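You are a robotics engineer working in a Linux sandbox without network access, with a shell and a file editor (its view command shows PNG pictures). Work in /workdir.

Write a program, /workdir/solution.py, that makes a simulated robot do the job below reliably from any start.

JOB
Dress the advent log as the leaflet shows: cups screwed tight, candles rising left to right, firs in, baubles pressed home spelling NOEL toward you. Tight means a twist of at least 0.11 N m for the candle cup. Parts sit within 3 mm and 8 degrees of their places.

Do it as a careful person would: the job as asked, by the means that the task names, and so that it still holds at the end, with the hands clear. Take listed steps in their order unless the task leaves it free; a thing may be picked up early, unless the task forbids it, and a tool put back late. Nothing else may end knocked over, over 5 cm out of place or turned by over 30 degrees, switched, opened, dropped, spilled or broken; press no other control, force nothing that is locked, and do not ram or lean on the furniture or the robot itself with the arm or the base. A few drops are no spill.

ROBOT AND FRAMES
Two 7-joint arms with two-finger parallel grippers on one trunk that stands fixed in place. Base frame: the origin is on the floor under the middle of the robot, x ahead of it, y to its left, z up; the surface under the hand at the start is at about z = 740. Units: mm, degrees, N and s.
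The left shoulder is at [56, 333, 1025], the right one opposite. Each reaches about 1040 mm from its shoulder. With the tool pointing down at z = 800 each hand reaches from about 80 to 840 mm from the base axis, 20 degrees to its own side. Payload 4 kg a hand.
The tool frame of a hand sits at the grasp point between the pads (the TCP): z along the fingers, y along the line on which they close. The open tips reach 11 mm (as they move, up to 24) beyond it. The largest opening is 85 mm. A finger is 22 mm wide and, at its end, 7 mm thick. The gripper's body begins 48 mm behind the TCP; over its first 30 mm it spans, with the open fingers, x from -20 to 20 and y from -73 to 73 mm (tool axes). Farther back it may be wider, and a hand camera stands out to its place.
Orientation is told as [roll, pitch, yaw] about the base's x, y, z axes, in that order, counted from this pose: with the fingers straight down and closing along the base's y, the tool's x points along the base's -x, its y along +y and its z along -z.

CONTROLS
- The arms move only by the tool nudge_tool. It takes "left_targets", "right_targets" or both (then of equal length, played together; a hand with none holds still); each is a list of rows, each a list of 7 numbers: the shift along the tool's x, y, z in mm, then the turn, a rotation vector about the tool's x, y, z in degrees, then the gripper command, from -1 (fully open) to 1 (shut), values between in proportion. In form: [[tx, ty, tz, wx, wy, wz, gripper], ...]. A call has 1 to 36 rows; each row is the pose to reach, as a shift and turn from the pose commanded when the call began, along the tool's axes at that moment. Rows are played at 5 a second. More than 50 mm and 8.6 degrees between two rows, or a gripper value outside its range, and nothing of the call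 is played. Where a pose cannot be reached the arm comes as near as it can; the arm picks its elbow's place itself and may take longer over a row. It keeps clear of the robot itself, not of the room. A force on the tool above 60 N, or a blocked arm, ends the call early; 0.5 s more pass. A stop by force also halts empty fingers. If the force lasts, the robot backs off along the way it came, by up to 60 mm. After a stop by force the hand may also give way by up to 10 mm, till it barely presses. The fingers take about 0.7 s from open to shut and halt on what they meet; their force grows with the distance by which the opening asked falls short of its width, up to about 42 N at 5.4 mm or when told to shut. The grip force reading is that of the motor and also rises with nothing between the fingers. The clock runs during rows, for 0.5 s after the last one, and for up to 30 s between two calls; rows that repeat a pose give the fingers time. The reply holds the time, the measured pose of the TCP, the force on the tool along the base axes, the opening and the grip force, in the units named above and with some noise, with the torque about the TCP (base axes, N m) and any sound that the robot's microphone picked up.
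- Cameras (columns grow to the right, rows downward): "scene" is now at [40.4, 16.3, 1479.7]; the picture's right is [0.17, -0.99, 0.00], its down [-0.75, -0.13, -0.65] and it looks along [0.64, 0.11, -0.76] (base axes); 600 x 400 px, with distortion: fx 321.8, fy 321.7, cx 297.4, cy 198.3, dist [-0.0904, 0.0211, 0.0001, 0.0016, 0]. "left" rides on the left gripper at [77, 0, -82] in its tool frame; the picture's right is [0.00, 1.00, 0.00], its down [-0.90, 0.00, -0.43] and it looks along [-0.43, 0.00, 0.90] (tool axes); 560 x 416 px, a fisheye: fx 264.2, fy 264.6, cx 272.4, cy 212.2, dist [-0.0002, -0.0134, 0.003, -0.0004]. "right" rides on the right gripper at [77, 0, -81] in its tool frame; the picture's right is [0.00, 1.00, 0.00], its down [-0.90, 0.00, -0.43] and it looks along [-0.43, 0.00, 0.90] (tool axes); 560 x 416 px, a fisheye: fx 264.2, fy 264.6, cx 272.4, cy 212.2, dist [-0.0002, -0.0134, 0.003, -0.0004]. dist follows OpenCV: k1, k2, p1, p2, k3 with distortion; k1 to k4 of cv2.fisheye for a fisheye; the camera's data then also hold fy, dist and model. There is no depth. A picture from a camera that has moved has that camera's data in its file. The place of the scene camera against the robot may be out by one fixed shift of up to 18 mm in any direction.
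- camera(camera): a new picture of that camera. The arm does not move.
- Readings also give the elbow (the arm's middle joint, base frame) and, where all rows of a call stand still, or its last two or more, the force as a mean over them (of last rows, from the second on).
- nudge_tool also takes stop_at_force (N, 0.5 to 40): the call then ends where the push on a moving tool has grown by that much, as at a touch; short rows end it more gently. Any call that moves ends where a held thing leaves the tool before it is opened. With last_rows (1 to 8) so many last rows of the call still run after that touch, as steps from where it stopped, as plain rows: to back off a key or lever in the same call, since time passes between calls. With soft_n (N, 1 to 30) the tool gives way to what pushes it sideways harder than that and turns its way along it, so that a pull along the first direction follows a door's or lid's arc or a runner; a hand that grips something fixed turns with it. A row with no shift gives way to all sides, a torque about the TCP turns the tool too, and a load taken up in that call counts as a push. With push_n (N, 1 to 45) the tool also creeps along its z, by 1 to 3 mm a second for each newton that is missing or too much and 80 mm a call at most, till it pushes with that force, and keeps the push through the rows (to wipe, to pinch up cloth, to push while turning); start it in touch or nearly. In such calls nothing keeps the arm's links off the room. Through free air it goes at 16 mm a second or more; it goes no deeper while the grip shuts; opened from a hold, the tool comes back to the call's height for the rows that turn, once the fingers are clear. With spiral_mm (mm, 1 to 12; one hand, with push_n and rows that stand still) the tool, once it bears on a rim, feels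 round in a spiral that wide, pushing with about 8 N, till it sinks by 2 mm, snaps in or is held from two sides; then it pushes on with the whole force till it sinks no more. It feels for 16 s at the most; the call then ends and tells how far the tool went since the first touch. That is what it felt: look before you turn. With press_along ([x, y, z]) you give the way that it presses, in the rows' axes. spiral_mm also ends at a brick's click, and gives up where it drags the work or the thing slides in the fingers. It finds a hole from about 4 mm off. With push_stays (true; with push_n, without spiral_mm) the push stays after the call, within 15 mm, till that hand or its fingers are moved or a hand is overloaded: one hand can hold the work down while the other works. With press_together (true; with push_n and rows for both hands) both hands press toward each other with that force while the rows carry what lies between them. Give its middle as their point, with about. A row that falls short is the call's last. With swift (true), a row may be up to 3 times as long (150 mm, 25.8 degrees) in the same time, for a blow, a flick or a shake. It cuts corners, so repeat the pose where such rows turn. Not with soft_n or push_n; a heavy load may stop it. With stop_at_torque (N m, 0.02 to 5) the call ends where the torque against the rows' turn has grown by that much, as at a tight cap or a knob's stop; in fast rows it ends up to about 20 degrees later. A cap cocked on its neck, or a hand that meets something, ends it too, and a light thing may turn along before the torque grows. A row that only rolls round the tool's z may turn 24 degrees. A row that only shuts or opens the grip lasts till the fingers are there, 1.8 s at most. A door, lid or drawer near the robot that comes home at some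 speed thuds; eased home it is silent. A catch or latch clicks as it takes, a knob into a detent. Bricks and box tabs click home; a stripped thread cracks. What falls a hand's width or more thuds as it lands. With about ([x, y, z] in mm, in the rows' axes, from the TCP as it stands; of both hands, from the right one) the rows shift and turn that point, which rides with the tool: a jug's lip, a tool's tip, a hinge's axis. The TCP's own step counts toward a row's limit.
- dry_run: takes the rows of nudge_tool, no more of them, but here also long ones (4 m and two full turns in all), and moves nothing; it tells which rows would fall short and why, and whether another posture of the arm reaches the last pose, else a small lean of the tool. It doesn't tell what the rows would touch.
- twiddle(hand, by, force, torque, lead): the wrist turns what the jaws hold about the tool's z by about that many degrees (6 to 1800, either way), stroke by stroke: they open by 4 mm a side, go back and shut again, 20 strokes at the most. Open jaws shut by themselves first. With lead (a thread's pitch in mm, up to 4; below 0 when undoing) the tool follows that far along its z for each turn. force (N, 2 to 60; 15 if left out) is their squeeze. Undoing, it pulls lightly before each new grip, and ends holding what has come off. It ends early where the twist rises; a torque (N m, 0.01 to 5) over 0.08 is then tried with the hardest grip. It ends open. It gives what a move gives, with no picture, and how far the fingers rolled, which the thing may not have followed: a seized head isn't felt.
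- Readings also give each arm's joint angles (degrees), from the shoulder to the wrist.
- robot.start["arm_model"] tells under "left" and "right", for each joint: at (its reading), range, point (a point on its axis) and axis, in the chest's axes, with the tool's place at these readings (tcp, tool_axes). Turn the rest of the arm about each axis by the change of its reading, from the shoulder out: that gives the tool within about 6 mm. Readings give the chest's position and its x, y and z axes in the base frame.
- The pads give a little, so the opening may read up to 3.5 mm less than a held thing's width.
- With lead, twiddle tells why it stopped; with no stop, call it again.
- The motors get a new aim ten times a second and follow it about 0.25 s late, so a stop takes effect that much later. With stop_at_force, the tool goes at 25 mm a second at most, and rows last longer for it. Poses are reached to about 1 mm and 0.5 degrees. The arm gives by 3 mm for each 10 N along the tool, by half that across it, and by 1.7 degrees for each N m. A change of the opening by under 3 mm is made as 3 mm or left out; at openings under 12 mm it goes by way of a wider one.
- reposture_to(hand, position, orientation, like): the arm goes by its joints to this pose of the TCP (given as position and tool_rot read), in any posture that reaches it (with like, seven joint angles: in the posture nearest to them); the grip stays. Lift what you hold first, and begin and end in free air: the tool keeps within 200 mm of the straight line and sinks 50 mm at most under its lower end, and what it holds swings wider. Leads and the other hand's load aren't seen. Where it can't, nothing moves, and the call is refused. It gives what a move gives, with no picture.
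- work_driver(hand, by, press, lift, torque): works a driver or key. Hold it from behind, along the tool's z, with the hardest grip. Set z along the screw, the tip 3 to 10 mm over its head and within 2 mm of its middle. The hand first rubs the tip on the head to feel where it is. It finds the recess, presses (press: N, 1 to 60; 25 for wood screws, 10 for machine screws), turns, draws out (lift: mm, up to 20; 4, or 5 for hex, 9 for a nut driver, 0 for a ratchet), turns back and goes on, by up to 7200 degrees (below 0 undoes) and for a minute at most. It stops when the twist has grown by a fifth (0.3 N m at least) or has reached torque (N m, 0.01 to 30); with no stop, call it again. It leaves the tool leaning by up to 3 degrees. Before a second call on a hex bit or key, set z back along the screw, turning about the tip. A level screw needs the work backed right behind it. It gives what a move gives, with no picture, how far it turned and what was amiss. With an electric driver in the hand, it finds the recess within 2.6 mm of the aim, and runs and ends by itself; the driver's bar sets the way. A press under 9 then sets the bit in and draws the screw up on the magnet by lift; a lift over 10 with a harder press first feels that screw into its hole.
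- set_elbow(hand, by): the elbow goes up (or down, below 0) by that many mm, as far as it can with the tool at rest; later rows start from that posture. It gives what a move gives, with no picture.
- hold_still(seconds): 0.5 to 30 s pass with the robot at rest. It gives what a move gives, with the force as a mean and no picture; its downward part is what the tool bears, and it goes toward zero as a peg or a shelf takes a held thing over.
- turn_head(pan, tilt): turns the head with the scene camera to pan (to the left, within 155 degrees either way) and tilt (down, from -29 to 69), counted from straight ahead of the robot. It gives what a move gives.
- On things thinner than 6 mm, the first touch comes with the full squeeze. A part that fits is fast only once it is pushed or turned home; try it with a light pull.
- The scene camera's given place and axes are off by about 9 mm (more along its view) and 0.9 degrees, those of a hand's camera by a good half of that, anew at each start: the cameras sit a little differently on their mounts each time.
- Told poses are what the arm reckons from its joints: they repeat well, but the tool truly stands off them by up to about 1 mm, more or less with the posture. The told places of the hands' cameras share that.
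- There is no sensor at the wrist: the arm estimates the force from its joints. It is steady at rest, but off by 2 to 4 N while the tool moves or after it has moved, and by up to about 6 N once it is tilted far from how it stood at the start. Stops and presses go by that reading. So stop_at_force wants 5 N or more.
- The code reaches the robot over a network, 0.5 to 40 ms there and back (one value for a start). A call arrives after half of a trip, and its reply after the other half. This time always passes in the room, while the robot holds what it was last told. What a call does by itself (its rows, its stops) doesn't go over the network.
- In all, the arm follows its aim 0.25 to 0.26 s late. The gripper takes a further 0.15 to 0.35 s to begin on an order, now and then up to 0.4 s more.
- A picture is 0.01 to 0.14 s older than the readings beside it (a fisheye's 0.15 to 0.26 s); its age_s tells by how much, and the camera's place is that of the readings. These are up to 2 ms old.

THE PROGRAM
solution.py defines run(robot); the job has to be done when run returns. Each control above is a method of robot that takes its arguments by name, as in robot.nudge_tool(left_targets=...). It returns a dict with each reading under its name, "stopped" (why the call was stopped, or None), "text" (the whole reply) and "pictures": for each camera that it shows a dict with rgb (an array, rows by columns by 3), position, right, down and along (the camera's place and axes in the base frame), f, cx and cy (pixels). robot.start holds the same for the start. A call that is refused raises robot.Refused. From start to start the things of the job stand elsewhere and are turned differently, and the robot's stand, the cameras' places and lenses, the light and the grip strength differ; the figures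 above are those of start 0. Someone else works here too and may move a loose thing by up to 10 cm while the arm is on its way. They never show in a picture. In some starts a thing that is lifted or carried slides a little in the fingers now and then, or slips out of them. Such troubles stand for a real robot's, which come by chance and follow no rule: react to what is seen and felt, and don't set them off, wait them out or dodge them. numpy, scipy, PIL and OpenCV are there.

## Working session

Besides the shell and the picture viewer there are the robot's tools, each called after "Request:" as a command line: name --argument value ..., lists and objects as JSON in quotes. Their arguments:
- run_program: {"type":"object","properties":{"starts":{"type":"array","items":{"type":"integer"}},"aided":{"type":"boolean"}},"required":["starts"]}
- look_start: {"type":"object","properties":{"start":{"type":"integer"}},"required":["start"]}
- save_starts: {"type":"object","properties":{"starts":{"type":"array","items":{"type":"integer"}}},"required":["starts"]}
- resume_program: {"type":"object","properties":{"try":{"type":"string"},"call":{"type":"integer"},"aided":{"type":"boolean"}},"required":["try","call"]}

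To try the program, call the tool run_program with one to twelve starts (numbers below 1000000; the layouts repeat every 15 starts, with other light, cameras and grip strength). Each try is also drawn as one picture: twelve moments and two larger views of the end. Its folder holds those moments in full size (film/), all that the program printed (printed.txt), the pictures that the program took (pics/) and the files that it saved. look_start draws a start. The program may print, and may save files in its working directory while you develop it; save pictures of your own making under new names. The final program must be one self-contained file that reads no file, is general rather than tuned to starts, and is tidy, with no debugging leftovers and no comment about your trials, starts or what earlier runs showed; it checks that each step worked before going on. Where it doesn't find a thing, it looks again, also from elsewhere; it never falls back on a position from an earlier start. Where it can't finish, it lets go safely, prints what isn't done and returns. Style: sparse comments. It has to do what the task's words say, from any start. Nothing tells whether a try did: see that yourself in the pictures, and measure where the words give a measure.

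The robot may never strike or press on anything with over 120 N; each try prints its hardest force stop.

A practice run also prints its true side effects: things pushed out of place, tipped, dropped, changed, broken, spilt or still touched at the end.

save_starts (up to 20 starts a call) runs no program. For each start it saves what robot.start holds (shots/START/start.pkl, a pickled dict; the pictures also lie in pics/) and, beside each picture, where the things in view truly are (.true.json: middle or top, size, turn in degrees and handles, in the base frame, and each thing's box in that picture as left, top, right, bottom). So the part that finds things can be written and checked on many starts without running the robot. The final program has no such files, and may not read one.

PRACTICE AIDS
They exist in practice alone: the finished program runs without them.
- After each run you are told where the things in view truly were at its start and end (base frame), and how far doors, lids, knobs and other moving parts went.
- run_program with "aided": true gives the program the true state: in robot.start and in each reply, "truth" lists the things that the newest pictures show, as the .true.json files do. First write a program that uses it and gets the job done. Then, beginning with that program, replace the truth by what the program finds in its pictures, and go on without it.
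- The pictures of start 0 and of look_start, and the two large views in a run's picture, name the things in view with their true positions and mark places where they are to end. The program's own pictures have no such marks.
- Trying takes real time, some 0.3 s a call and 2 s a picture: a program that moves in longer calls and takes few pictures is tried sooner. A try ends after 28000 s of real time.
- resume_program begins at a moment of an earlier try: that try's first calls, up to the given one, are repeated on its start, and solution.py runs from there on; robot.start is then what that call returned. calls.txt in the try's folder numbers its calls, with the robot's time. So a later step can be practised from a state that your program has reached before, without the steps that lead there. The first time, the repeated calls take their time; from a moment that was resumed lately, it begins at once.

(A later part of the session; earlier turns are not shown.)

```bash
cd /workdir/dev; cat p8_job.py; cat dbg.py
```

```text
# ---------------------------------------------------------------- the job

def by_nearness(yaws, wanted):
    return sorted(yaws, key=lambda yaw: abs(wrap(yaw - wanted)))


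ALL_ROUND = range(-180, 180, 10)


class Job:
    ATTEMPTS = 5

    def __init__(self, robot):
        self.link, self.table = Link(robot), Table()
        self.left, self.right = self.hands = [Hand(self.link, name, self.table) for name in ('left', 'right')]

    # ---- looking

    def survey(self):
        for hand in self.hands:
            hand.park()
        self.views = [hand.look() for hand in self.hands]
        self.table.read(self.views)

    def find_log(self):
        for hand in self.hands:
            hand.park()
        views = [hand.look() for hand in self.hands]
        self.table.find_boards(views)
        if not self.table.log:
            raise Trouble('the log is not in sight')
        for hand in self.hands:
            hand.calibrate([(20, 15, 290), (55, 10, 230), (90, 15, 210), (35, 30, 220)])
            hand.park()

    def follow(self, board, view):
        moved = self.table.track(board, [view])
        if moved is None:
            raise Trouble(f'the {board.name} is not where it was')
        return moved

    # ---- gripping

    def hand_for(self, thing):
        return self.left if thing.middle[1] > 0 else self.right

    def first_clear(self, hand, thing, poses, opening):
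        """The first of the poses that the hand reaches, and can come down to without touching anything else."""
        heights = self.table.heights([thing])
        for margin in (5, 3, 1):
            grown = ndimage.maximum_filter(heights, margin)
            for p, R in poses:
                if hand.headroom(p, R, opening, grown) > 1.5 and hand.reaches(p, R) and hand.reaches(p + 30 * UP, R):
                    return p, R
        return None

    def pick(self, hand, thing, grips, measure, opening):
        """Hovers over a part, measures it again from there, and takes it by the first good one of its grips."""
        for _ in range(3):
            grip = self.first_clear(hand, thing, grips(), opening)
            if grip is None:
                raise Trouble(f'the {thing.name} cannot be gripped where it is')
            p, R = grip
            hand.opening = opening
            hand.go(hand.within_reach(p + 62 * UP, R), R)
            measure(hand.look())
            again = self.first_clear(hand, thing, [g for g in grips() if norm(rotvec_of(R.T @ g[1])) < 9], opening)
            if again and norm(again[0] - p) < 12:
                p, R = again
                hand.move(hand.within_reach(p + 36 * UP, R), R, rest=0)
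                return hand.take(thing, p, R)
        raise Trouble(f'the {thing.name} does not stay where it was seen')

    def pick_cup(self, hand, cup, yaw):
        def grips():
            return [(cup.point(27.5), tool(y)) for y in by_nearness(ALL_ROUND, yaw)]

        def measure(view):
            others = self.table.solids([cup])
            if cup.fit([view], hidden=others).match < 0.8 or cup.cover < 0.6:
                raise Trouble('the cup is no longer where it was seen')

        self.pick(hand, cup, grips, measure, 46)

    def measure_ball(self, ball, view):
        if ball.holder:
            self.follow(self.table.pick_rack, view)
        if ball.fit_ball([view]).roundness < 0.6 or ball.likeness(view) < 0.5:
            raise Trouble(f'the bauble {ball.letter} is no longer where it was seen')

    def study_ball(self, hand, ball):
        """Measures a lying bauble and its pin from straight above."""
        view = hand.peer(ball.middle, -hand.side * 40, -18, 170)
        self.measure_ball(ball, view)
        ball.find_pin([view] + self.views)
        return view

    def set_aside(self, thing, avoid=False, near=None):
        """Moves a loose part to a free place on its side of the table."""
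        hand = self.left if isinstance(thing, Bauble) else self.right
        if not hand.reaches(thing.middle + 40 * UP, tool(-hand.side * 60)):
            hand = self.hand_for(thing)
        if isinstance(thing, Cup):
            self.pick_cup(hand, thing, -hand.side * 50)
            spot = self.table.free_spot(vec(430, hand.side * 330), hand.side, 58, avoid)
            turns = [hand.upright(yaw) for yaw in by_nearness(ALL_ROUND, yaw_of(hand.aim[1]))]
            poses = [hand.placing(spot, R) for R in turns]
        else:
            self.study_ball(hand, thing)
            self.pick(hand, thing, lambda: self.top_grips(hand, thing), lambda v: self.measure_ball(thing, v), 60)
            spot = self.table.free_spot(vec(420, hand.side * 340), hand.side, 70, avoid) + Bauble.RADIUS * UP
            ball = hand.carried()
            laid = turn(unit(np.cross(ball.axis, UP)) * np.clip(ball.tilt - 63, 0, 25)) @ ball.R
            turns = [turn([0, 0, yaw - azimuth(-ball.axis)]) @ laid for yaw in by_nearness(ALL_ROUND, -90)]
            poses = [hand.placing(spot - Bauble.STEM * R[:, 2], R) for R in turns]
        self.put_down(hand, poses)

    def top_grips(self, hand, ball):
        across_pin = azimuth(ball.axis)
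        yaws = sorted(ALL_ROUND, key=lambda y: abs(wrap(2 * y)) + abs(wrap(y + across_pin + hand.side * 60)) / 6)
        poses = [(ball.middle + 7 * UP, tool(across_pin + y)) for y in yaws if abs(wrap(2 * y)) <= 100]
        return [pose for pose in (hand.leaned(*pose, ball.middle, 16) for pose in poses) if pose]

    def put_down(self, hand, poses):
        thing = hand.held
        pose = self.first_clear(hand, thing, [(p + 1.5 * UP, R) for p, R in poses], hand.gap + 12)
        if pose is None:
            raise Trouble(f'there is no way to put the {thing.name} down')
        p, R = pose
        hand.go(p + 12 * UP, R, rest=0)
        hand.move(p - 3 * UP, step=2.0, stop_at_force=6, rest=0)
        self.table.things.append(hand.carried())
        hand.let_go(12)

    # ---- the log

    def bring_log(self):
        table = self.table
        for _ in range(6):
            self.survey()
            between = np.mean([board.pose[1] for board in table.boards[1:]] or [0])
            route = table.log_route(vec(490, np.clip(between, -40, 60)))
            if norm(route[-1, :2] - table.log.pose[:2]) < 30 and abs(wrap(table.log.yaw + 90)) < 4:
                return
            swept = np.min([Log(*pose).clearance(GRID) for pose in route], 0)
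            swept = np.minimum(swept, Log(*route[-1]).clearance(GRID) - 14)
            in_the_way = [t for t in table.things if not t.holder and swept[cell_of(t.body())].min() < 16]
            for thing in in_the_way:
                self.set_aside(thing, swept < 12)
                for hand in self.hands:
                    hand.park()
            self.drag_log(route)
        raise Trouble('the log does not come to its place')

    def drag_log(self, route):
        """Slides the log by its outer studs, as far along the route as the arms go without crossing."""
        log = self.table.log
        across_table = np.sin(np.radians(route[:, 2]))
        first = int(np.argmax(abs(across_table) > 0.15))
        crossed = np.flatnonzero(across_table[first:] * across_table[first] <= 0)
        route = route[:first + crossed[0] + 1] if len(crossed) else route
        studs = [Log.studs[0], Log.studs[3]][::1 if across_table[first] < 0 else -1]

        def pinch(hand, stud, pose, lean):
            R = tool(-hand.side * 45, lean)
            return Log(*pose).place(stud, Log.top + 2 + 11 * np.sin(np.radians(lean))) - 24 * R[:, 2], R

        leans = []
        for hand, stud in zip(self.hands, studs):
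            lean = next((a for a in (10, 15, 20, 25) if all(hand.reaches(*pinch(hand, stud, q, a)) for q in route)), None)
            if lean is None:
                raise Trouble('the studs of the log are out of reach')
            leans.append(lean)
        for hand, stud, lean in zip(self.hands, studs, leans):
            p, R = pinch(hand, stud, log.pose, lean)
            hand.opening = 28
            hand.go(hand.within_reach(p + 60 * UP, R), R)
            if self.follow(log, hand.look()) > 12:
                self.release_log()
                return
            p, R = pinch(hand, stud, log.pose, lean)
            hand.move(p + 16 * UP, rest=0)
            hand.lower(p)
            hand.settle(p, R, 0.8)
            hand.squeeze(5.5)
        offset = log.pose - route[0]
        shifts = [[Log(*(pose + offset)).place(stud) - log.place(stud) for pose in route] for stud in studs]
        self.slide(shifts)
        self.table.move_board(log, route[-1] + offset)
        self.release_log()

    def slide(self, shifts):
        """Moves both hands together through their shifts."""
        starts = [hand.aim[0] for hand in self.hands]
        for i in range(0, len(shifts[0]), 36):
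            targets = {}
            for hand, start, way in zip(self.hands, starts, shifts):
                p, R = hand.aim
                targets[f'{hand.name}_targets'] = [[*((start + s - p) @ R).tolist(), 0, 0, 0, 1] for s in way[i:i + 36]]
                hand.aim = start + way[i:i + 36][-1], R
            if self.link.call('nudge_tool', **targets)['stopped']:
                for hand in self.hands:
                    hand.aim = hand.pose()
                return

    def release_log(self):
        for hand in self.hands:
            if hand.gap < 15:
                hand.open_to(24)
        for hand in self.hands:
            if hand.aim[0][2] < Log.top + 60:
                hand.shift(45 * UP, rest=0)

    # ---- fitting parts

    def check_hold(self, hand, view):
        """Sees whether the held part has slid in the fingers."""
        thing, (p, R) = hand.carried(), hand.pose()
        if not thing.width - 4 < hand.gap < thing.width + 2.5:
            raise Trouble(f'the {thing.name} has left the fingers')

    def offer(self, hand, board, spot, seat, turns, depth):
        """Carries the held part over a place on a board, looks, and lowers it till it touches or sits."""
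        thing = hand.held

        def pose_at(R):
            return hand.placing(board.place(spot, seat), R)

        heights = self.table.heights()
        turns = [R for R in turns() if hand.reaches(*pose_at(R)) and hand.headroom(*pose_at(R), hand.gap + 8, heights) > 0]
        if not turns:
            raise Trouble(f'the {thing.name} cannot be brought to its place')
        R, yaw = turns[0], board.yaw
        for _ in range(3):
            p, facing = pose_at(turn([0, 0, board.yaw - yaw]) @ R)
            hand.go(hand.within_reach(p + (depth + 32) * UP, facing), facing)
            view = hand.look()
            moved = self.follow(board, view)
            self.check_hold(hand, view)
            if moved < 6:
                break
        p, facing = pose_at(turn([0, 0, board.yaw - yaw]) @ R)
        hand.move(p + (depth + 5) * UP, facing, step=14.0)
        hand.settle(p + (depth + 5) * UP, facing, 0.6)
        hand.move(hand.aim[0] - (depth + 6) * UP, step=2.0, stop_at_force=6, rest=0)

    def proud(self, hand, seat):
        return hand.carried().foot[2] - seat

    def insert(self, hand, board, spot, seat, turns, depth, forces):
        for _ in range(3):
            self.offer(hand, board, spot, seat, turns, depth)
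            if self.proud(hand, seat) > depth / 2:
                hand.press(forces[0], spiral=4)
            if self.proud(hand, seat) < depth / 2:
                for force in forces[1:]:
                    hand.press(force)
                    if self.proud(hand, seat) < 1:
                        break
                return
            hand.shift(15 * UP, step=8.0, rest=0)
        raise Trouble(f'the {hand.held.name} does not go in')

    def leave(self, hand, board, spot, seat, depth):
        thing = hand.carried()
        thing.foot, thing.R = board.place(spot, seat), stance(UP, thing.front)
        thing.holder = board.name
        hand.let_go()
        return thing.sink(depth)

    def nearest(self, kind, hand):
        things = self.table.loose(kind)
        if not things:
            raise Trouble(f'no {kind.name} is in sight')
        return min(things, key=lambda thing: norm(thing.middle - hand.shoulder))

    def fit_cup(self, index):
        hand, log, stud = self.right, self.table.log, Log.studs[index]
        self.pick_cup(hand, self.nearest(Cup, hand), -30)
        self.insert(hand, log, stud, Log.top + 3, lambda: map(hand.upright, by_nearness(ALL_ROUND, -30)), 8, (8,))
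        hand.held, rolled = None, 0.0
        for _ in range(4):
            text = self.link.call('twiddle', hand=hand.name, by=1440, force=20, torque=0.2, lead=1.0)['text']
            hand.aim, hand.opening = hand.pose(), hand.gap
            if 'twist' in text:
                break
        else:
            raise Trouble('the cup does not get tight')
        hand.let_go(4)
        cup = Cup(log.place(stud))
        cup.holder = log.name
        self.table.fitted['cup', index] = cup

    def fit_candle(self, index):
        hand, table = self.right, self.table
        length = Candle.LENGTHS[index]
        candle = next((c for c in table.loose(Candle) if c.length == length), None)
        if candle is None:
            raise Trouble(f'candle {index + 1} is not in sight')
        side_view = hand.peer(candle.point(length - 30), azimuth(candle.front) + 180 - 40, 15, 190)

        def grips():
            return [(candle.point(length - 15), tool(azimuth(candle.front) + 180 + aside, lean))
                    for lean in (22, 28, 15) for aside in (0, 10, -10, 20, -20)]

        def measure(view):
            others = table.solids([candle])
            if candle.fit([view, side_view], (8, 8, 0), hidden=others).match < 0.8 or candle.cover < 0.4:
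                raise Trouble(f'candle {index + 1} is no longer where it was seen')
            candle.read_front([view, side_view])

        self.pick(hand, candle, grips, measure, 40)
        self.insert(hand, table.log, Log.studs[index], Log.top + 14, lambda: [facing(table.log)], 14, (8,))
        table.fitted['candle', index] = self.leave(hand, table.log, Log.studs[index], Log.top + 14, 14)

    def fit_fir(self, index):
        hand, table = self.left, self.table
        fir = self.nearest(Fir, hand)
        outward = 90 if index else -90
        front_view = hand.peer(fir.middle, azimuth(fir.front) + 180, 22, 180)
        self.follow(table.pick_rack, front_view)
        if fir.fit([front_view], (6, 6, 0), hidden=table.solids([fir])).match < 0.8 or fir.cover < 0.5:
            raise Trouble('the fir is no longer where it was seen')

        def grips():
            poses = [(fir.point(72), tool(azimuth(fir.front) + 180 + side)) for side in (90, -90)]
            return [pose for pose in (hand.leaned(*pose, fir.point(60), 6) for pose in poses) if pose]

        def measure(view):
            self.follow(table.pick_rack, view)

        self.pick(hand, fir, grips, measure, 24)

        def turns():
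            both = [facing(table.log), turn([0, 0, 180]) @ facing(table.log)]
            return sorted(both, key=lambda R: abs(wrap(yaw_of(R @ hand.hold[1].T) - outward)))

        self.insert(hand, table.log, Log.slots[index], Log.top - 12, turns, 12, (12, 18, 30))
        table.fitted['fir', index] = self.leave(hand, table.log, Log.slots[index], Log.top - 12, 12)

    def stand_in_rack(self, ball):
        """Takes a lying bauble with the hand aslant, and stands it in a free hole of the rack."""
        hand, table, rack = self.left, self.table, self.table.pick_rack

        def grips():
            poses = []
            for lean, aside in itertools.product((-30, -36), (0, 12, -12)):
                R = tool(azimuth(ball.axis) + aside, lean)
                poses.append((ball.middle - 7 * R[:, 2], R))
            return poses

        above = self.study_ball(hand, ball)
        if abs(ball.tilt - 62) > 10 or not self.first_clear(hand, ball, grips(), 64):
            self.set_aside(ball)
            above = self.study_ball(hand, ball)

        def measure(view):
            self.measure_ball(ball, view)
            ball.fit_pin([view, above])

        self.pick(hand, ball, grips, measure, 60)
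        heights, seat = ndimage.maximum_filter(table.heights(), 5), rack.top - 14
        free = [h for h in rack.holes if all(norm((t.foot - rack.place(h))[:2]) > 30 for t in table.things)]
        for yaw, hole in itertools.product(by_nearness(ALL_ROUND, 90), free):
            R = hand.upright(yaw)
            pose = hand.placing(rack.place(hole, seat), R)
            if hand.reaches(*pose) and hand.headroom(*pose, 56, heights) > 5:
                break
        else:
            raise Trouble('no hole of the rack can be reached')
        self.insert(hand, rack, hole, seat, lambda: [R], 14, (10, 12))
        table.things.append(self.leave(hand, rack, hole, seat, 14))

    def fit_bauble(self, index):
        hand, table, letter = self.left, self.table, 'NOEL'[index]
        ball = next((b for b in table.loose(Bauble) if b.letter == letter), None)
        if ball is None:
            raise Trouble(f'the bauble {letter} is not in sight')
        if not ball.holder:
            self.stand_in_rack(ball)

        def grips():
            poses = [tool(azimuth(ball.front) + 180 + aside, lean) for lean in (22, 16) for aside in (0, 8, -8)]
            return [(ball.middle - 7 * R[:, 2], R) for R in poses]

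        def measure(view):
            self.measure_ball(ball, view)
            ball.read_front([view])

        self.pick(hand, ball, grips, measure, 56)
        self.insert(hand, table.log, Log.holes[index], Log.top - 14, lambda: [facing(table.log)], 14, (10, 20, 32, 45))
        table.fitted['bauble', index] = self.leave(hand, table.log, Log.holes[index], Log.top - 14, 14)

    # ---- the order of things

    def recover(self):
        """Frees the hands after a mishap."""
        for hand in self.hands:
            hand.aim = hand.pose()
            if hand.held and hand.gap > 1.5:
                hand.shift(30 * UP, rest=0)
                spot = self.table.free_spot(vec(430, hand.side * 330), hand.side, 60)
                R = hand.carried().R
                lowest = hand.held.body()[:, 2].min() - hand.held.foot[2]
                turns = [turn([0, 0, spin]) @ R for spin in by_nearness(ALL_ROUND, 0)]
                self.put_down(hand, [hand.placing(spot - lowest * UP, R) for R in turns])
            elif hand.aim[0][2] < 900:
                hand.let_go(12)
            hand.held = None

    def attempt(self, name, step, *arguments):
        for _ in range(self.ATTEMPTS):
            try:
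                if arguments:
                    self.survey()
                step(*arguments)
                return True
            except Trouble as trouble:
                print(f'{name}: {trouble}')
                self.recover()
        return False

    def sharpen(self):
        for hand in self.hands:
            hand.calibrate([(-25, 0, 150), (45, 5, 260), (125, 0, 160)])
            hand.park()

    def run(self):
        if not (self.attempt('finding the log', self.find_log) and self.attempt('placing the log', self.bring_log)):
            return
        self.attempt('looking at the log', self.sharpen)
        for i in range(4):
            self.attempt(f'cup {i + 1}', self.fit_cup, i)
        for i in (3, 2, 1, 0):
            self.attempt(f'candle {i + 1}', self.fit_candle, i)
        for i in (1, 0):
            self.attempt(f'fir {i + 1}', self.fit_fir, i)
        lying = {ball.letter for ball in self.table.loose(Bauble) if not ball.holder}
        for i in sorted(range(4), key=lambda i: 'NOEL'[i] in lying):
            self.attempt(f'bauble {"NOEL"[i]}', self.fit_bauble, i)
        self.survey()


def run(robot):
    Job(robot).run()


# ================================================================ development hooks
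import functools, pickle, time, traceback, os
np.set_printoptions(precision=1, suppress=True, linewidth=200)
NAMES = {'cup': 'candle cup', 'candle': 'advent candle', 'fir': 'flat fir', 'bauble': 'letter bauble', 'log': 'birch log', 'pick rack': 'pick rack'}
DBG = {'n': 0, 'link': None, 'job': None}
def note(*a):
    print('[%d %.0fs]' % (DBG['n'], DBG['link'].state['time']), *a)
def true_of(name, near):
    ts = [t for t in DBG['link'].state.get('truth') or [] if t['name'] == NAMES[name]]
    return min(ts, key=lambda t: norm(vec(*t['centre'])[:len(near)] - near)) if ts else None
def versus(th):
    c = th.point(th.length / 2); t = true_of(th.name, c)
    if not t: return ''
    return 'err %s tilt %.0f/%d yaw %.0f/%d' % (c - t['centre'], th.tilt, t['tilt'], wrap(azimuth(th.front) + 90), t['yaw'])
_call = Link.call
def call(self, control, **k):
    DBG['link'] = self; DBG['n'] += 1
    r = _call(self, control, **k)
    extra = [x.strip() for x in r['text'].split('\n') if any(w in x for w in ('heard', 'went since', 'rolled', 'strokes', 'stopped'))]
    if control in ('twiddle', 'reposture_to') or (extra and not ('changed by as much' in r['text'] and len(extra) == 1)):
        h = k.get('hand') or ('left' if 'left_targets' in k else 'right')
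        note('   ', control, k.get('push_n', ''), vec(*r[h + '_position']), '|'.join(x[:95] for x in extra))
    return r
Link.call = call
def hook(cls, name, before=None, after=None):
    f = getattr(cls, name)
    @functools.wraps(f)
    def g(self, *a, **k):
        if before: before(self, *a, **k)
        r = f(self, *a, **k)
        if after: after(self, r, *a, **k)
        return r
    setattr(cls, name, g)
def logerr(b):
    t = true_of(b.name, b.pose[:2]); return '%s err %s' % (b.pose, vec(*(b.pose[:2] - t['centre'][:2]), wrap(b.yaw - t['yaw']))) if t else b.pose
def checkpoint(s, name, *a):
    note('==', name)
    pickle.dump({'mounts': [h.mount for h in s.hands], 'fitted': list(s.table.fitted), 'log': s.table.log and s.table.log.pose, 'n': DBG['n']}, open('ck_%s.pkl' % name.replace(' ', '_'), 'wb'))
hook(Job, 'attempt', lambda s, name, *a: DBG['link'] and checkpoint(s, name))
hook(Hand, 'calibrate', after=lambda s, r, a: note('mount', s.name, np.round(s.mount, 2).tolist(), logerr(s.table.log)))
hook(Job, 'survey', after=lambda s, r: note('survey', logerr(s.table.log), ' '.join(getattr(t, 'letter', t.name[:3]) + (str(int(t.length)) if t.name == 'candle' else '') + ('*' if t.holder else '') for t in s.table.things)))
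hook(Hand, 'take', lambda s, th, p, R: note('take', th.name, getattr(th, 'letter', ''), p, round(yaw_of(R)), versus(th), 'm %.2f' % th.match))
hook(Job, 'check_hold', after=lambda s, r, h, v: note('hold', versus(h.carried()), 'gap', h.gap))
hook(Job, 'offer', after=lambda s, r, h, b, spot, seat, *a: note('touch %.1f' % s.proud(h, seat), logerr(b)))
hook(Job, 'insert', after=lambda s, r, h, b, spot, seat, *a: note('in %.1f' % s.proud(h, seat), (h.carried().foot - b.place(spot))[:2]))
hook(Job, 'slide', after=lambda s, r, sh: note('slid', len(sh[0]), [h.read('wrist_force') for h in s.hands], [h.gap for h in s.hands]))
hook(Thing, 'read_front', after=lambda s, r, v: note('read', s.label()[1], '%.2f' % r, versus(s)))
_run = run
def run(robot):
    try: _run(robot)
    except Exception: traceback.print_exc(file=__import__('sys').stdout)
    note('end')
```

```bash
cd /workdir; cut -c1-210 runs/011_start16/printed.txt | head -230
```

```text
[16 42s] mount left [2.33, -0.44, -1.39, -0.83, -0.11, 0.12] [715.8 -80.2 -92.1] err [-0.2 -0.2 -0.1]
[28 71s] mount right [4.32, -6.33, 0.2, 0.25, 0.3, 0.58] [715.7 -80.1 -91.9] err [-0.3 -0.1  0.1]
[30 81s] == placing the log
[32 81s] survey [713.1 -82.8 -92.6] err [-2.9 -2.8 -0.6] can92* can62* can77* can107* fir* fir* N* O E L cup cup cup cup
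[39 102s] take bauble O [396.  140.  769.5] -75 err [-0.7  0.9 -0.2] tilt 59/62 yaw -76/-76 m 0.92
[58 153s] take bauble L [514.8  80.  769.5] -101 err [ 0.  -0.4  0.1] tilt 60/62 yaw -101/-101 m 0.89
[72 184s] take cup  [ 492.9 -261.5  767.5] 50 err [-0.1 -0.5  0. ] tilt 0/0 yaw -90/17 m 0.97
[87 214s] take cup  [ 580.1 -207.7  767.5] 50 err [-0.9  0.3  0. ] tilt 0/0 yaw -90/107 m 0.96
[111 256s] slid 21 [array([4. , 4.2, 0. ]), array([ 1.8, -4.6,  1.4])] [5.3, 5.3]
[119 266s] survey [501.1 -55.4 -90.4] err [ 0.1 -0.4  0.6] can92* can62* can77* can107* fir* fir* N* O E L cup cup cup cup
[119 266s] == looking at the log
[126 285s] mount left [2.38, -0.51, -1.11, -0.82, -0.03, 0.21] [501.2 -55.6 -90.9] err [ 0.2 -0.6  0.1]
[136 314s] mount right [3.62, -6.1, 0.01, 0.33, 0.41, 0.46] [500.5 -55.8 -90.4] err [-0.5 -0.8  0.6]
[138 323s] == cup 1
[140 323s] survey [500.5 -55.5 -90.4] err [-0.5 -0.5  0.6] can92* can62* can77* can107* fir* fir* N* O E L cup cup cup cup
[144 336s] take cup  [ 428.9 -331.4  767.5] -30 err [-0.1 -0.4  0. ] tilt 0/0 yaw -90/17 m 0.98
[150 345s] hold err [ 0.1 -0.9 -0.3] tilt 0/0 yaw -90/17 gap 29.9
[154 350s] touch -0.1 [500.9 -56.1 -90.5] err [-0.1 -1.1 -0.5]
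[154 350s] in -0.1 [-0.2  0.6]
[155 416s]     twiddle  [531.9  42.8 811.9] fingers rolled: 1020.0|strokes: 6
[156 441s]     twiddle  [532.2  42.1 811.9] fingers rolled: 71.0|strokes: 3|stopped: the twist at the wrist rose to the torque asked for
[158 444s] == cup 2
[161 449s] survey [499.9 -55.7 -90.4] err [-1.1 -0.7  0.6] can92* can62* can77* can107* fir* fir* N* O E L cup cup cup
[165 463s] take cup  [ 504.1 -331.9  767.5] -30 err [-0.9  0.1  0. ] tilt 0/0 yaw -90/106 m 0.98
[171 472s] hold err [ 0.  -0.9  0.1] tilt 0/0 yaw -90/107 gap 29.9
[175 477s] touch -0.0 [500.6 -56.2 -90.5] err [-0.4 -0.2  0.5]
[175 477s] in -0.0 [0.3 0. ]
[176 544s]     twiddle  [531.5 -23.5 813. ] fingers rolled: 1030.0|strokes: 6
[177 568s]     twiddle  [530.4 -23.6 813.1] fingers rolled: 41.0|strokes: 2|stopped: the twist at the wrist rose to the torque asked for
[179 571s] == cup 3
[183 578s] survey [500.1 -55.9 -90.5] err [-0.9  0.1  0.5] can92* can62* can77* can107* fir* fir* N* O E L cup cup
[187 592s] take cup  [ 530.4 -410.3  767.5] -30 err [-0.6 -0.3  0. ] tilt 0/0 yaw -90/-36 m 0.98
[193 602s] hold err [-0.7 -0.2 -0.2] tilt 0/0 yaw -90/-35 gap 29.6
[197 607s] touch -0.0 [500.3 -56.6 -90.5] err [-0.7 -0.6  0.5]
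[197 607s] in -0.0 [0.4 0.2]
[198 674s]     twiddle  [530.2 -89.4 812.2] fingers rolled: 1030.0|strokes: 6
[199 698s]     twiddle  [530.3 -89.5 811.9] fingers rolled: 47.0|strokes: 2|stopped: the twist at the wrist rose to the torque asked for
[201 701s] == cup 4
[205 708s] survey [500.1 -56.1 -90.5] err [-0.9 -0.1  0.5] can92* can62* can77* can107* fir* fir* N* O E L cup
[209 721s] take cup  [ 626.6 -311.1  767.5] -30 err [-0.4 -0.1  0. ] tilt 0/0 yaw -90/-89 m 0.97
[215 730s] hold err [-0.  -0.2  0.2] tilt 0/0 yaw -90/-89 gap 29.6
[219 735s] touch 0.0 [500.5 -56.3 -90.5] err [-0.5 -0.3  0.5]
[219 735s] in 0.0 [-0.  -0.2]
[220 800s]     twiddle  [ 529.7 -155.8  813.2] fingers rolled: 1030.0|strokes: 6
[221 824s]     twiddle  [ 529.4 -156.   813.2] fingers rolled: 31.0|strokes: 2|stopped: the twist at the wrist rose to the torque asked for
[223 828s] == candle 4
[227 834s] survey [500.5 -55.7 -90.3] err [-0.5  0.3  0.7] can92* can62* can77* can107* fir* fir* N* O E L
[232 849s] read 4 0.74 err [ 1.1 -0.5 -0.5] tilt 0/0 yaw -82/-82
[233 850s] take candle  [ 774.1 -407.5  836. ] 8 err [ 1.1 -0.5 -0.5] tilt 0/0 yaw -82/-82 m 0.95
[239 859s] hold err [ 0.2 -0.3 -0.4] tilt 0/1 yaw -90/-90 gap 21.9
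[243 864s] touch 0.1 [500.8 -56.9 -90.5] err [-0.2 -0.9  0.5]
[243 864s] in 0.1 [0.4 0.7]
[245 868s] == candle 3
[250 879s] survey [500.7 -56.1 -90.4] err [-0.3 -0.1  0.6] can92* can62* can77* fir* fir* N* O E L
[255 893s] read 3 0.36 err [-0.3  0.   0. ] tilt 0/0 yaw -81/-82
[256 894s] take candle  [ 700.7 -353.   821. ] 9 err [-0.3  0.   0. ] tilt 0/0 yaw -81/-82 m 0.94
[262 903s] hold err [-0.2 -0.8  0.3] tilt 0/1 yaw -90/-91 gap 21.9
[266 909s] touch 0.0 [500.6 -56.7 -90.4] err [-0.4 -0.7  0.6]
[266 909s] in 0.0 [-0.1 -0.4]
[268 912s] == candle 2
[273 923s] survey [500.5 -56.1 -90.4] err [-0.5 -0.1  0.6] can62* can77* fir* fir* N* O E L
[278 937s] read 2 0.50 err [ 0.1 -0.  -0.5] tilt 0/0 yaw -88/-82
[279 938s] take candle  [ 764.1 -344.   806. ] 2 err [ 0.1 -0.  -0.5] tilt 0/0 yaw -88/-82 m 0.95
[286 949s] hold err [ 0.  -1.  -0.2] tilt 0/0 yaw -90/-84 gap 21.6
[290 954s] touch 0.2 [501.3 -56.8 -90.5] err [ 0.3 -0.8  0.5]
[290 954s] in 0.2 [-0.2  0.7]
[292 957s] == candle 1
[297 968s] survey [500.2 -56.  -90.5] err [-0.8  0.   0.5] can62* fir* fir* N* O E L
[302 982s] read 1 0.44 err [-0.7 -0.2  0. ] tilt 0/0 yaw -81/-82
[303 983s] take candle  [ 709.3 -416.2  791. ] 9 err [-0.7 -0.2  0. ] tilt 0/0 yaw -81/-82 m 0.94
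[309 993s] hold err [ 0.1 -1.  -0.2] tilt 0/0 yaw -91/-99 gap 21.6
[313 998s] touch -0.1 [501.1 -56.5 -90.5] err [ 0.1 -0.5  0.5]
[313 998s] in -0.1 [ 0.2 -0.2]
[315 1002s] == fir 2
[320 1012s] survey [500.3 -56.4 -90.5] err [-0.7 -0.4  0.5] fir* fir* N* O E L
fir 2: the pick rack is not where it was
[331 1040s] survey [500.3 -56.4 -90.5] err [-0.7 -0.4  0.5] fir* fir* N* O E L
fir 2: the pick rack is not where it was
[342 1066s] survey [500.3 -56.4 -90.4] err [-0.7 -0.4  0.6] fir* fir* N* O E L
fir 2: the pick rack is not where it was
[353 1094s] survey [500.3 -56.3 -90.4] err [-0.7 -0.3  0.6] fir* fir* N* O E L
fir 2: the pick rack is not where it was
[364 1121s] survey [500.3 -56.4 -90.4] err [-0.7 -0.4  0.6] fir* fir* N* O E L
fir 2: the pick rack is not where it was
[370 1137s] == fir 1
[375 1148s] survey [500.3 -56.3 -90.4] err [-0.7 -0.3  0.6] fir* fir* N* O E L
fir 1: the pick rack is not where it was
[386 1175s] survey [500.3 -56.4 -90.4] err [-0.7 -0.4  0.6] fir* fir* N* O E L
fir 1: the pick rack is not where it was
[398 1204s] survey [500.4 -56.5 -90.4] err [-0.6 -0.5  0.6] fir* fir* N* O E L
fir 1: the pick rack is not where it was
[409 1231s] survey [500.2 -56.5 -90.6] err [-0.8 -0.5  0.4] fir* fir* N* O E L
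fir 1: the pick rack is not where it was
[420 1258s] survey [500.2 -56.6 -90.5] err [-0.8 -0.6  0.5] fir* fir* N* O E L
fir 1: the pick rack is not where it was
[426 1274s] == bauble N
[431 1285s] survey [500.3 -56.5 -90.6] err [-0.7 -0.5  0.4] fir* fir* N* O E L
[435 1298s] read N 0.72 err [-0.6 -0.3  0.5] tilt 0/0 yaw -89/-89
[436 1299s] take bauble N [681.8 203.6 797. ] 1 err [-0.6 -0.3  0.5] tilt 0/0 yaw -89/-89 m 0.00
[442 1308s] hold err [-0.7 -0.2  0. ] tilt 0/0 yaw -90/-90 gap 44.9
[444 1311s] touch 13.7 [501.1 -56.2 -90.8] err [ 0.1 -0.2  0.2]
[445 1313s]     nudge_tool 10 [469.   43.4 821.6] the left tool went since the first touch: [-1.6, 0.2, -0.8]|heard: snap|stopped in row 3 (left hand): it sank and bears again, or is held from two sides; the co
[446 1315s] in -0.0 [0.6 0.1]
[448 1318s] == bauble O
[453 1330s] survey [500.1 -56.4 -90.3] err [-0.9 -0.4  0.7] fir* fir* O E L
[460 1350s] take bauble O [420.4 342.3 768.6] 90 err [ 0.3  0.3 -0.1] tilt 59/62 yaw -90/-90 m 0.92
[466 1360s] hold err [0.2 0.3 0.2] tilt 0/3 yaw -90/-90 gap 44.4
[470 1365s] touch 13.9 [683.5 237.9 -88.9] err [-0.5 -1.1  0.1]
[471 1382s]     nudge_tool 10 [611.  198.9 808.9] the left tool went since the first touch: [0.7, 0.5, -1.3]
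[474 1384s] hold err [-0.   1.8 -1.6] tilt 0/10 yaw -90/-90 gap 44.4
[476 1386s] hold err [ 0.5  1.8 -1.3] tilt 0/10 yaw -89/-89 gap 44.4
[480 1391s] touch 12.7 [694.  236.9 -88. ] err [ 0.  -0.1  0. ]
[481 1407s]     nudge_tool 10 [613.6 199.  786.5] the left tool went since the first touch: [-6.7, 2.7, -22.4]|stopped in row 3 (left hand): it sank and bears again, or is held from two sides; the commanded
[482 1409s] in -10.0 [-6.3  2.3]
bauble O: the bauble O is no longer where it was seen
[493 1430s] survey [500.4 -56.3 -90.7] err [-0.6 -0.3  0.3] fir* fir* O E L
bauble O: the bauble O is no longer where it was seen
[500 1442s] survey [500.7 -56.3 -90.5] err [-0.3 -0.3  0.5] fir* fir* O E L
bauble O: the bauble O is no longer where it was seen
[507 1454s] survey [500.4 -56.5 -90.5] err [-0.6 -0.5  0.5] fir* fir* O E L
bauble O: the bauble O is no longer where it was seen
[514 1466s] survey [500.5 -56.3 -90.4] err [-0.5 -0.3  0.6] fir* fir* O E L
bauble O: the bauble O is no longer where it was seen
[518 1474s] == bauble E
[521 1478s] survey [500.5 -56.3 -90.4] err [-0.5 -0.3  0.6] fir* fir* O E L
[528 1490s] take bauble E [619.3 324.8 769.5] -104 err [ 0.6  0.3 -1.3] tilt 81/90 yaw -104/162 m 0.40
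[542 1520s] take bauble E [423.1 337.9 768.6] 86 err [ 0.2 -0.1 -0.1] tilt 59/62 yaw -94/-140 m 0.91
[548 1530s] hold err [-0.2  0.6 -0.2] tilt 0/3 yaw -91/-116 gap 44.9
[552 1535s] touch 14.1 [695.  220.1 -86.4] err [ 1.  -0.9 -1.4]
[553 1552s]     nudge_tool 10 [702.3 178.5 809.3] the left tool went since the first touch: [4.6, -3.6, -1.2]
[556 1555s] hold err [ 0.4  2.1 -0.9] tilt 0/11 yaw -91/-116 gap 44.4
[558 1557s] hold err [-0.3  2.3 -1.5] tilt 0/11 yaw -88/-114 gap 44.4
[562 1562s] touch 12.7 [704.4 213.  -84.3] err [ 0.4 -1.  -1.3]
[563 1578s]     nudge_tool 10 [710.7 177.9 798.8] the left tool went since the first touch: [2.9, 3.7, -10.6]|stopped in row 3 (left hand): it sank and bears again, or is held from two sides; the commanded
[564 1580s] in -9.6 [3.7 4.4]
[568 1587s] read E 0.34 err [ 6.5 -3.8  2.5] tilt 0/62 yaw -84/-133
bauble E: the bauble E is no longer where it was seen
[577 1603s] survey [500.4 -56.1 -90.4] err [-0.6 -0.1  0.6] fir* fir* O E L
[583 1618s] take bauble E [710.5 186.  788.5] 93 err [ 0.2 -0.2  0.4] tilt 63/62 yaw -88/-133 m 0.87
[589 1628s] hold err [0.5 0.5 0.2] tilt 0/1 yaw -92/-116 gap 44.9
[592 1633s] touch -0.2 [704.8 200.3 -81.3] err [-1.2 -0.7 -0.3]
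[593 1634s] in -0.2 [0.9 0.4]
bauble E: the bauble cannot be gripped where it is
[601 1649s] survey [500.4 -56.2 -90.4] err [-0.6 -0.2  0.6] fir* fir* O E* L
bauble E: the bauble cannot be gripped where it is
[603 1649s] survey [500.5 -56.1 -90.5] err [-0.5 -0.1  0.5] fir* fir* O E* L
bauble E: the bauble cannot be gripped where it is
[605 1649s] survey [500.4 -56.1 -90.5] err [-0.6 -0.1  0.5] fir* fir* O E* L
bauble E: the bauble cannot be gripped where it is
[605 1649s] == bauble L
[607 1649s] survey [500.5 -56.1 -90.5] err [-0.5 -0.1  0.5] fir* fir* O E* L
[614 1676s] take bauble L [328.  343.5 768.6] 90 err [-0.   0.5 -0. ] tilt 60/62 yaw -90/-92 m 0.93
[621 1688s] hold err [ 0.7  0.5 -0.2] tilt 0/2 yaw -90/-91 gap 44.9
[624 1692s] touch 14.0 [705.3 200.4 -80.9] err [-0.7 -0.6  0.1]
[625 1709s]     nudge_tool 10 [710.5 161.2 809.8] the left tool went since the first touch: [-0.1, -1.3, -0.9]
[628 1712s] hold err [ 0.4  1.5 -1.2] tilt 0/5 yaw -90/-91 gap 44.4
[630 1714s] hold err [ 0.2  1.4 -0.9] tilt 0/5 yaw -90/-91 gap 44.4
[634 1722s] touch 13.2 [719.  199.2 -81. ] err [ 1.   0.2 -2. ]
[635 1731s]     nudge_tool 10 [729.5 176.5 785.1] the left tool went since the first touch: [8.5, 14.4, -24.8]|stopped in row 3 (left hand): it sank and bears again, or is held from two sides; the commanded
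[636 1732s] in -11.3 [ 6.2 16.6]
bauble L: the bauble L is no longer where it was seen
[647 1755s] survey [500.5 -56.6 -90.7] err [-0.5 -0.6  0.3] fir* fir* O* E* L
[655 1773s] take bauble L [713.3 190.1 789.4] 29 err [ 0.3 -0.4  0.7] tilt 64/62 yaw 59/-50 m 0.84
[670 1807s] take bauble L [420.7 344.  768.7] 89 err [ 0.4 -0.   0.2] tilt 60/62 yaw -91/161 m 0.96
[676 1818s] hold err [0.6 0.8 0.6] tilt 0/2 yaw -140/96 gap 44.9
[680 1823s] touch 0.1 [714.7 248.3 -77.4] err [-0.3  0.3 -0.4]
[681 1825s] in -0.0 [ 0.9 -0.6]
[686 1838s] read L 0.26 err [ 0.5 -0.1  0.5] tilt 0/0 yaw -139/97
[687 1839s] take bauble L [721.8 214.9 797. ] -49 err [ 0.5 -0.1  0.5] tilt 0/0 yaw -139/97 m 0.96
bauble L: reposture_to was refused: it found no way there; nothing moved
[706 1870s] survey [500.3 -56.5 -90.6] err [-0.7 -0.5  0.4] fir* fir* O E* L
[713 1888s] take bauble L [287.6 337.3 768.6] -14 err [ 0.3 -0.7 -0.6] tilt 56/62 yaw 167/-74 m 0.56
[720 1900s] hold err [1.  1.5 0.2] tilt 0/6 yaw -139/0 gap 44.9
[722 1903s] touch 14.0 [714.2 248.1 -77.6] err [-0.8  0.1 -0.6]
[723 1920s]     nudge_tool 10 [701.6 281.4 807.2] the left tool went since the first touch: [-2.5, 0.9, -3.5]
[726 1923s] hold err [ 2.9  3.7 -1.4] tilt 0/23 yaw -139/-2 gap 44.4
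[728 1925s] hold err [ 2.7  2.9 -1.9] tilt 0/22 yaw -140/-2 gap 44.4
[732 1931s] touch 9.8 [709.4 237.1 -78.4] err [-0.6  0.1 -0.4]
[733 1939s]     nudge_tool 10 [704.8 273.1 787.7] the left tool went since the first touch: [4.0, 3.3, -18.6]|stopped in row 3 (left hand): it sank and bears again, or is held from two sides; the commanded
[734 1941s] in -9.8 [8.  5.1]
[739 1953s] read L 0.20 err [-1.7 12.   2.4] tilt 0/62 yaw -139/-21
[740 1954s] take bauble L [697.5 282.  796.9] -49 err [-1.7 12.   2.4] tilt 0/62 yaw -139/-21 m 0.56
bauble L: reposture_to was refused: it found no way there; nothing moved
[758 1983s] survey [500.4 -56.3 -90.6] err [-0.6 -0.3  0.4] fir* fir* O E* L
[766 2009s] take bauble L [415.4 329.1 768.5] -92 err [-0.1 -0.6  0.5] tilt 63/62 yaw 88/-152 m 0.98
bauble L: reposture_to was refused: it found no way there; nothing moved
[784 2046s] survey [500.4 -56.3 -90.4] err [-0.6 -0.3  0.6] fir* fir* O E* L
[789 2054s] take bauble L [347.4 432.7 768.6] -53 err [-0.3 -0.2 -0.5] tilt 57/62 yaw 127/67 m 0.78
bauble L: reposture_to was refused: it found no way there; nothing moved
[807 2092s] survey [500.2 -56.2 -90.3] err [-0.8 -0.2  0.7] fir* fir* O* E* L
[807 2092s] end
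```

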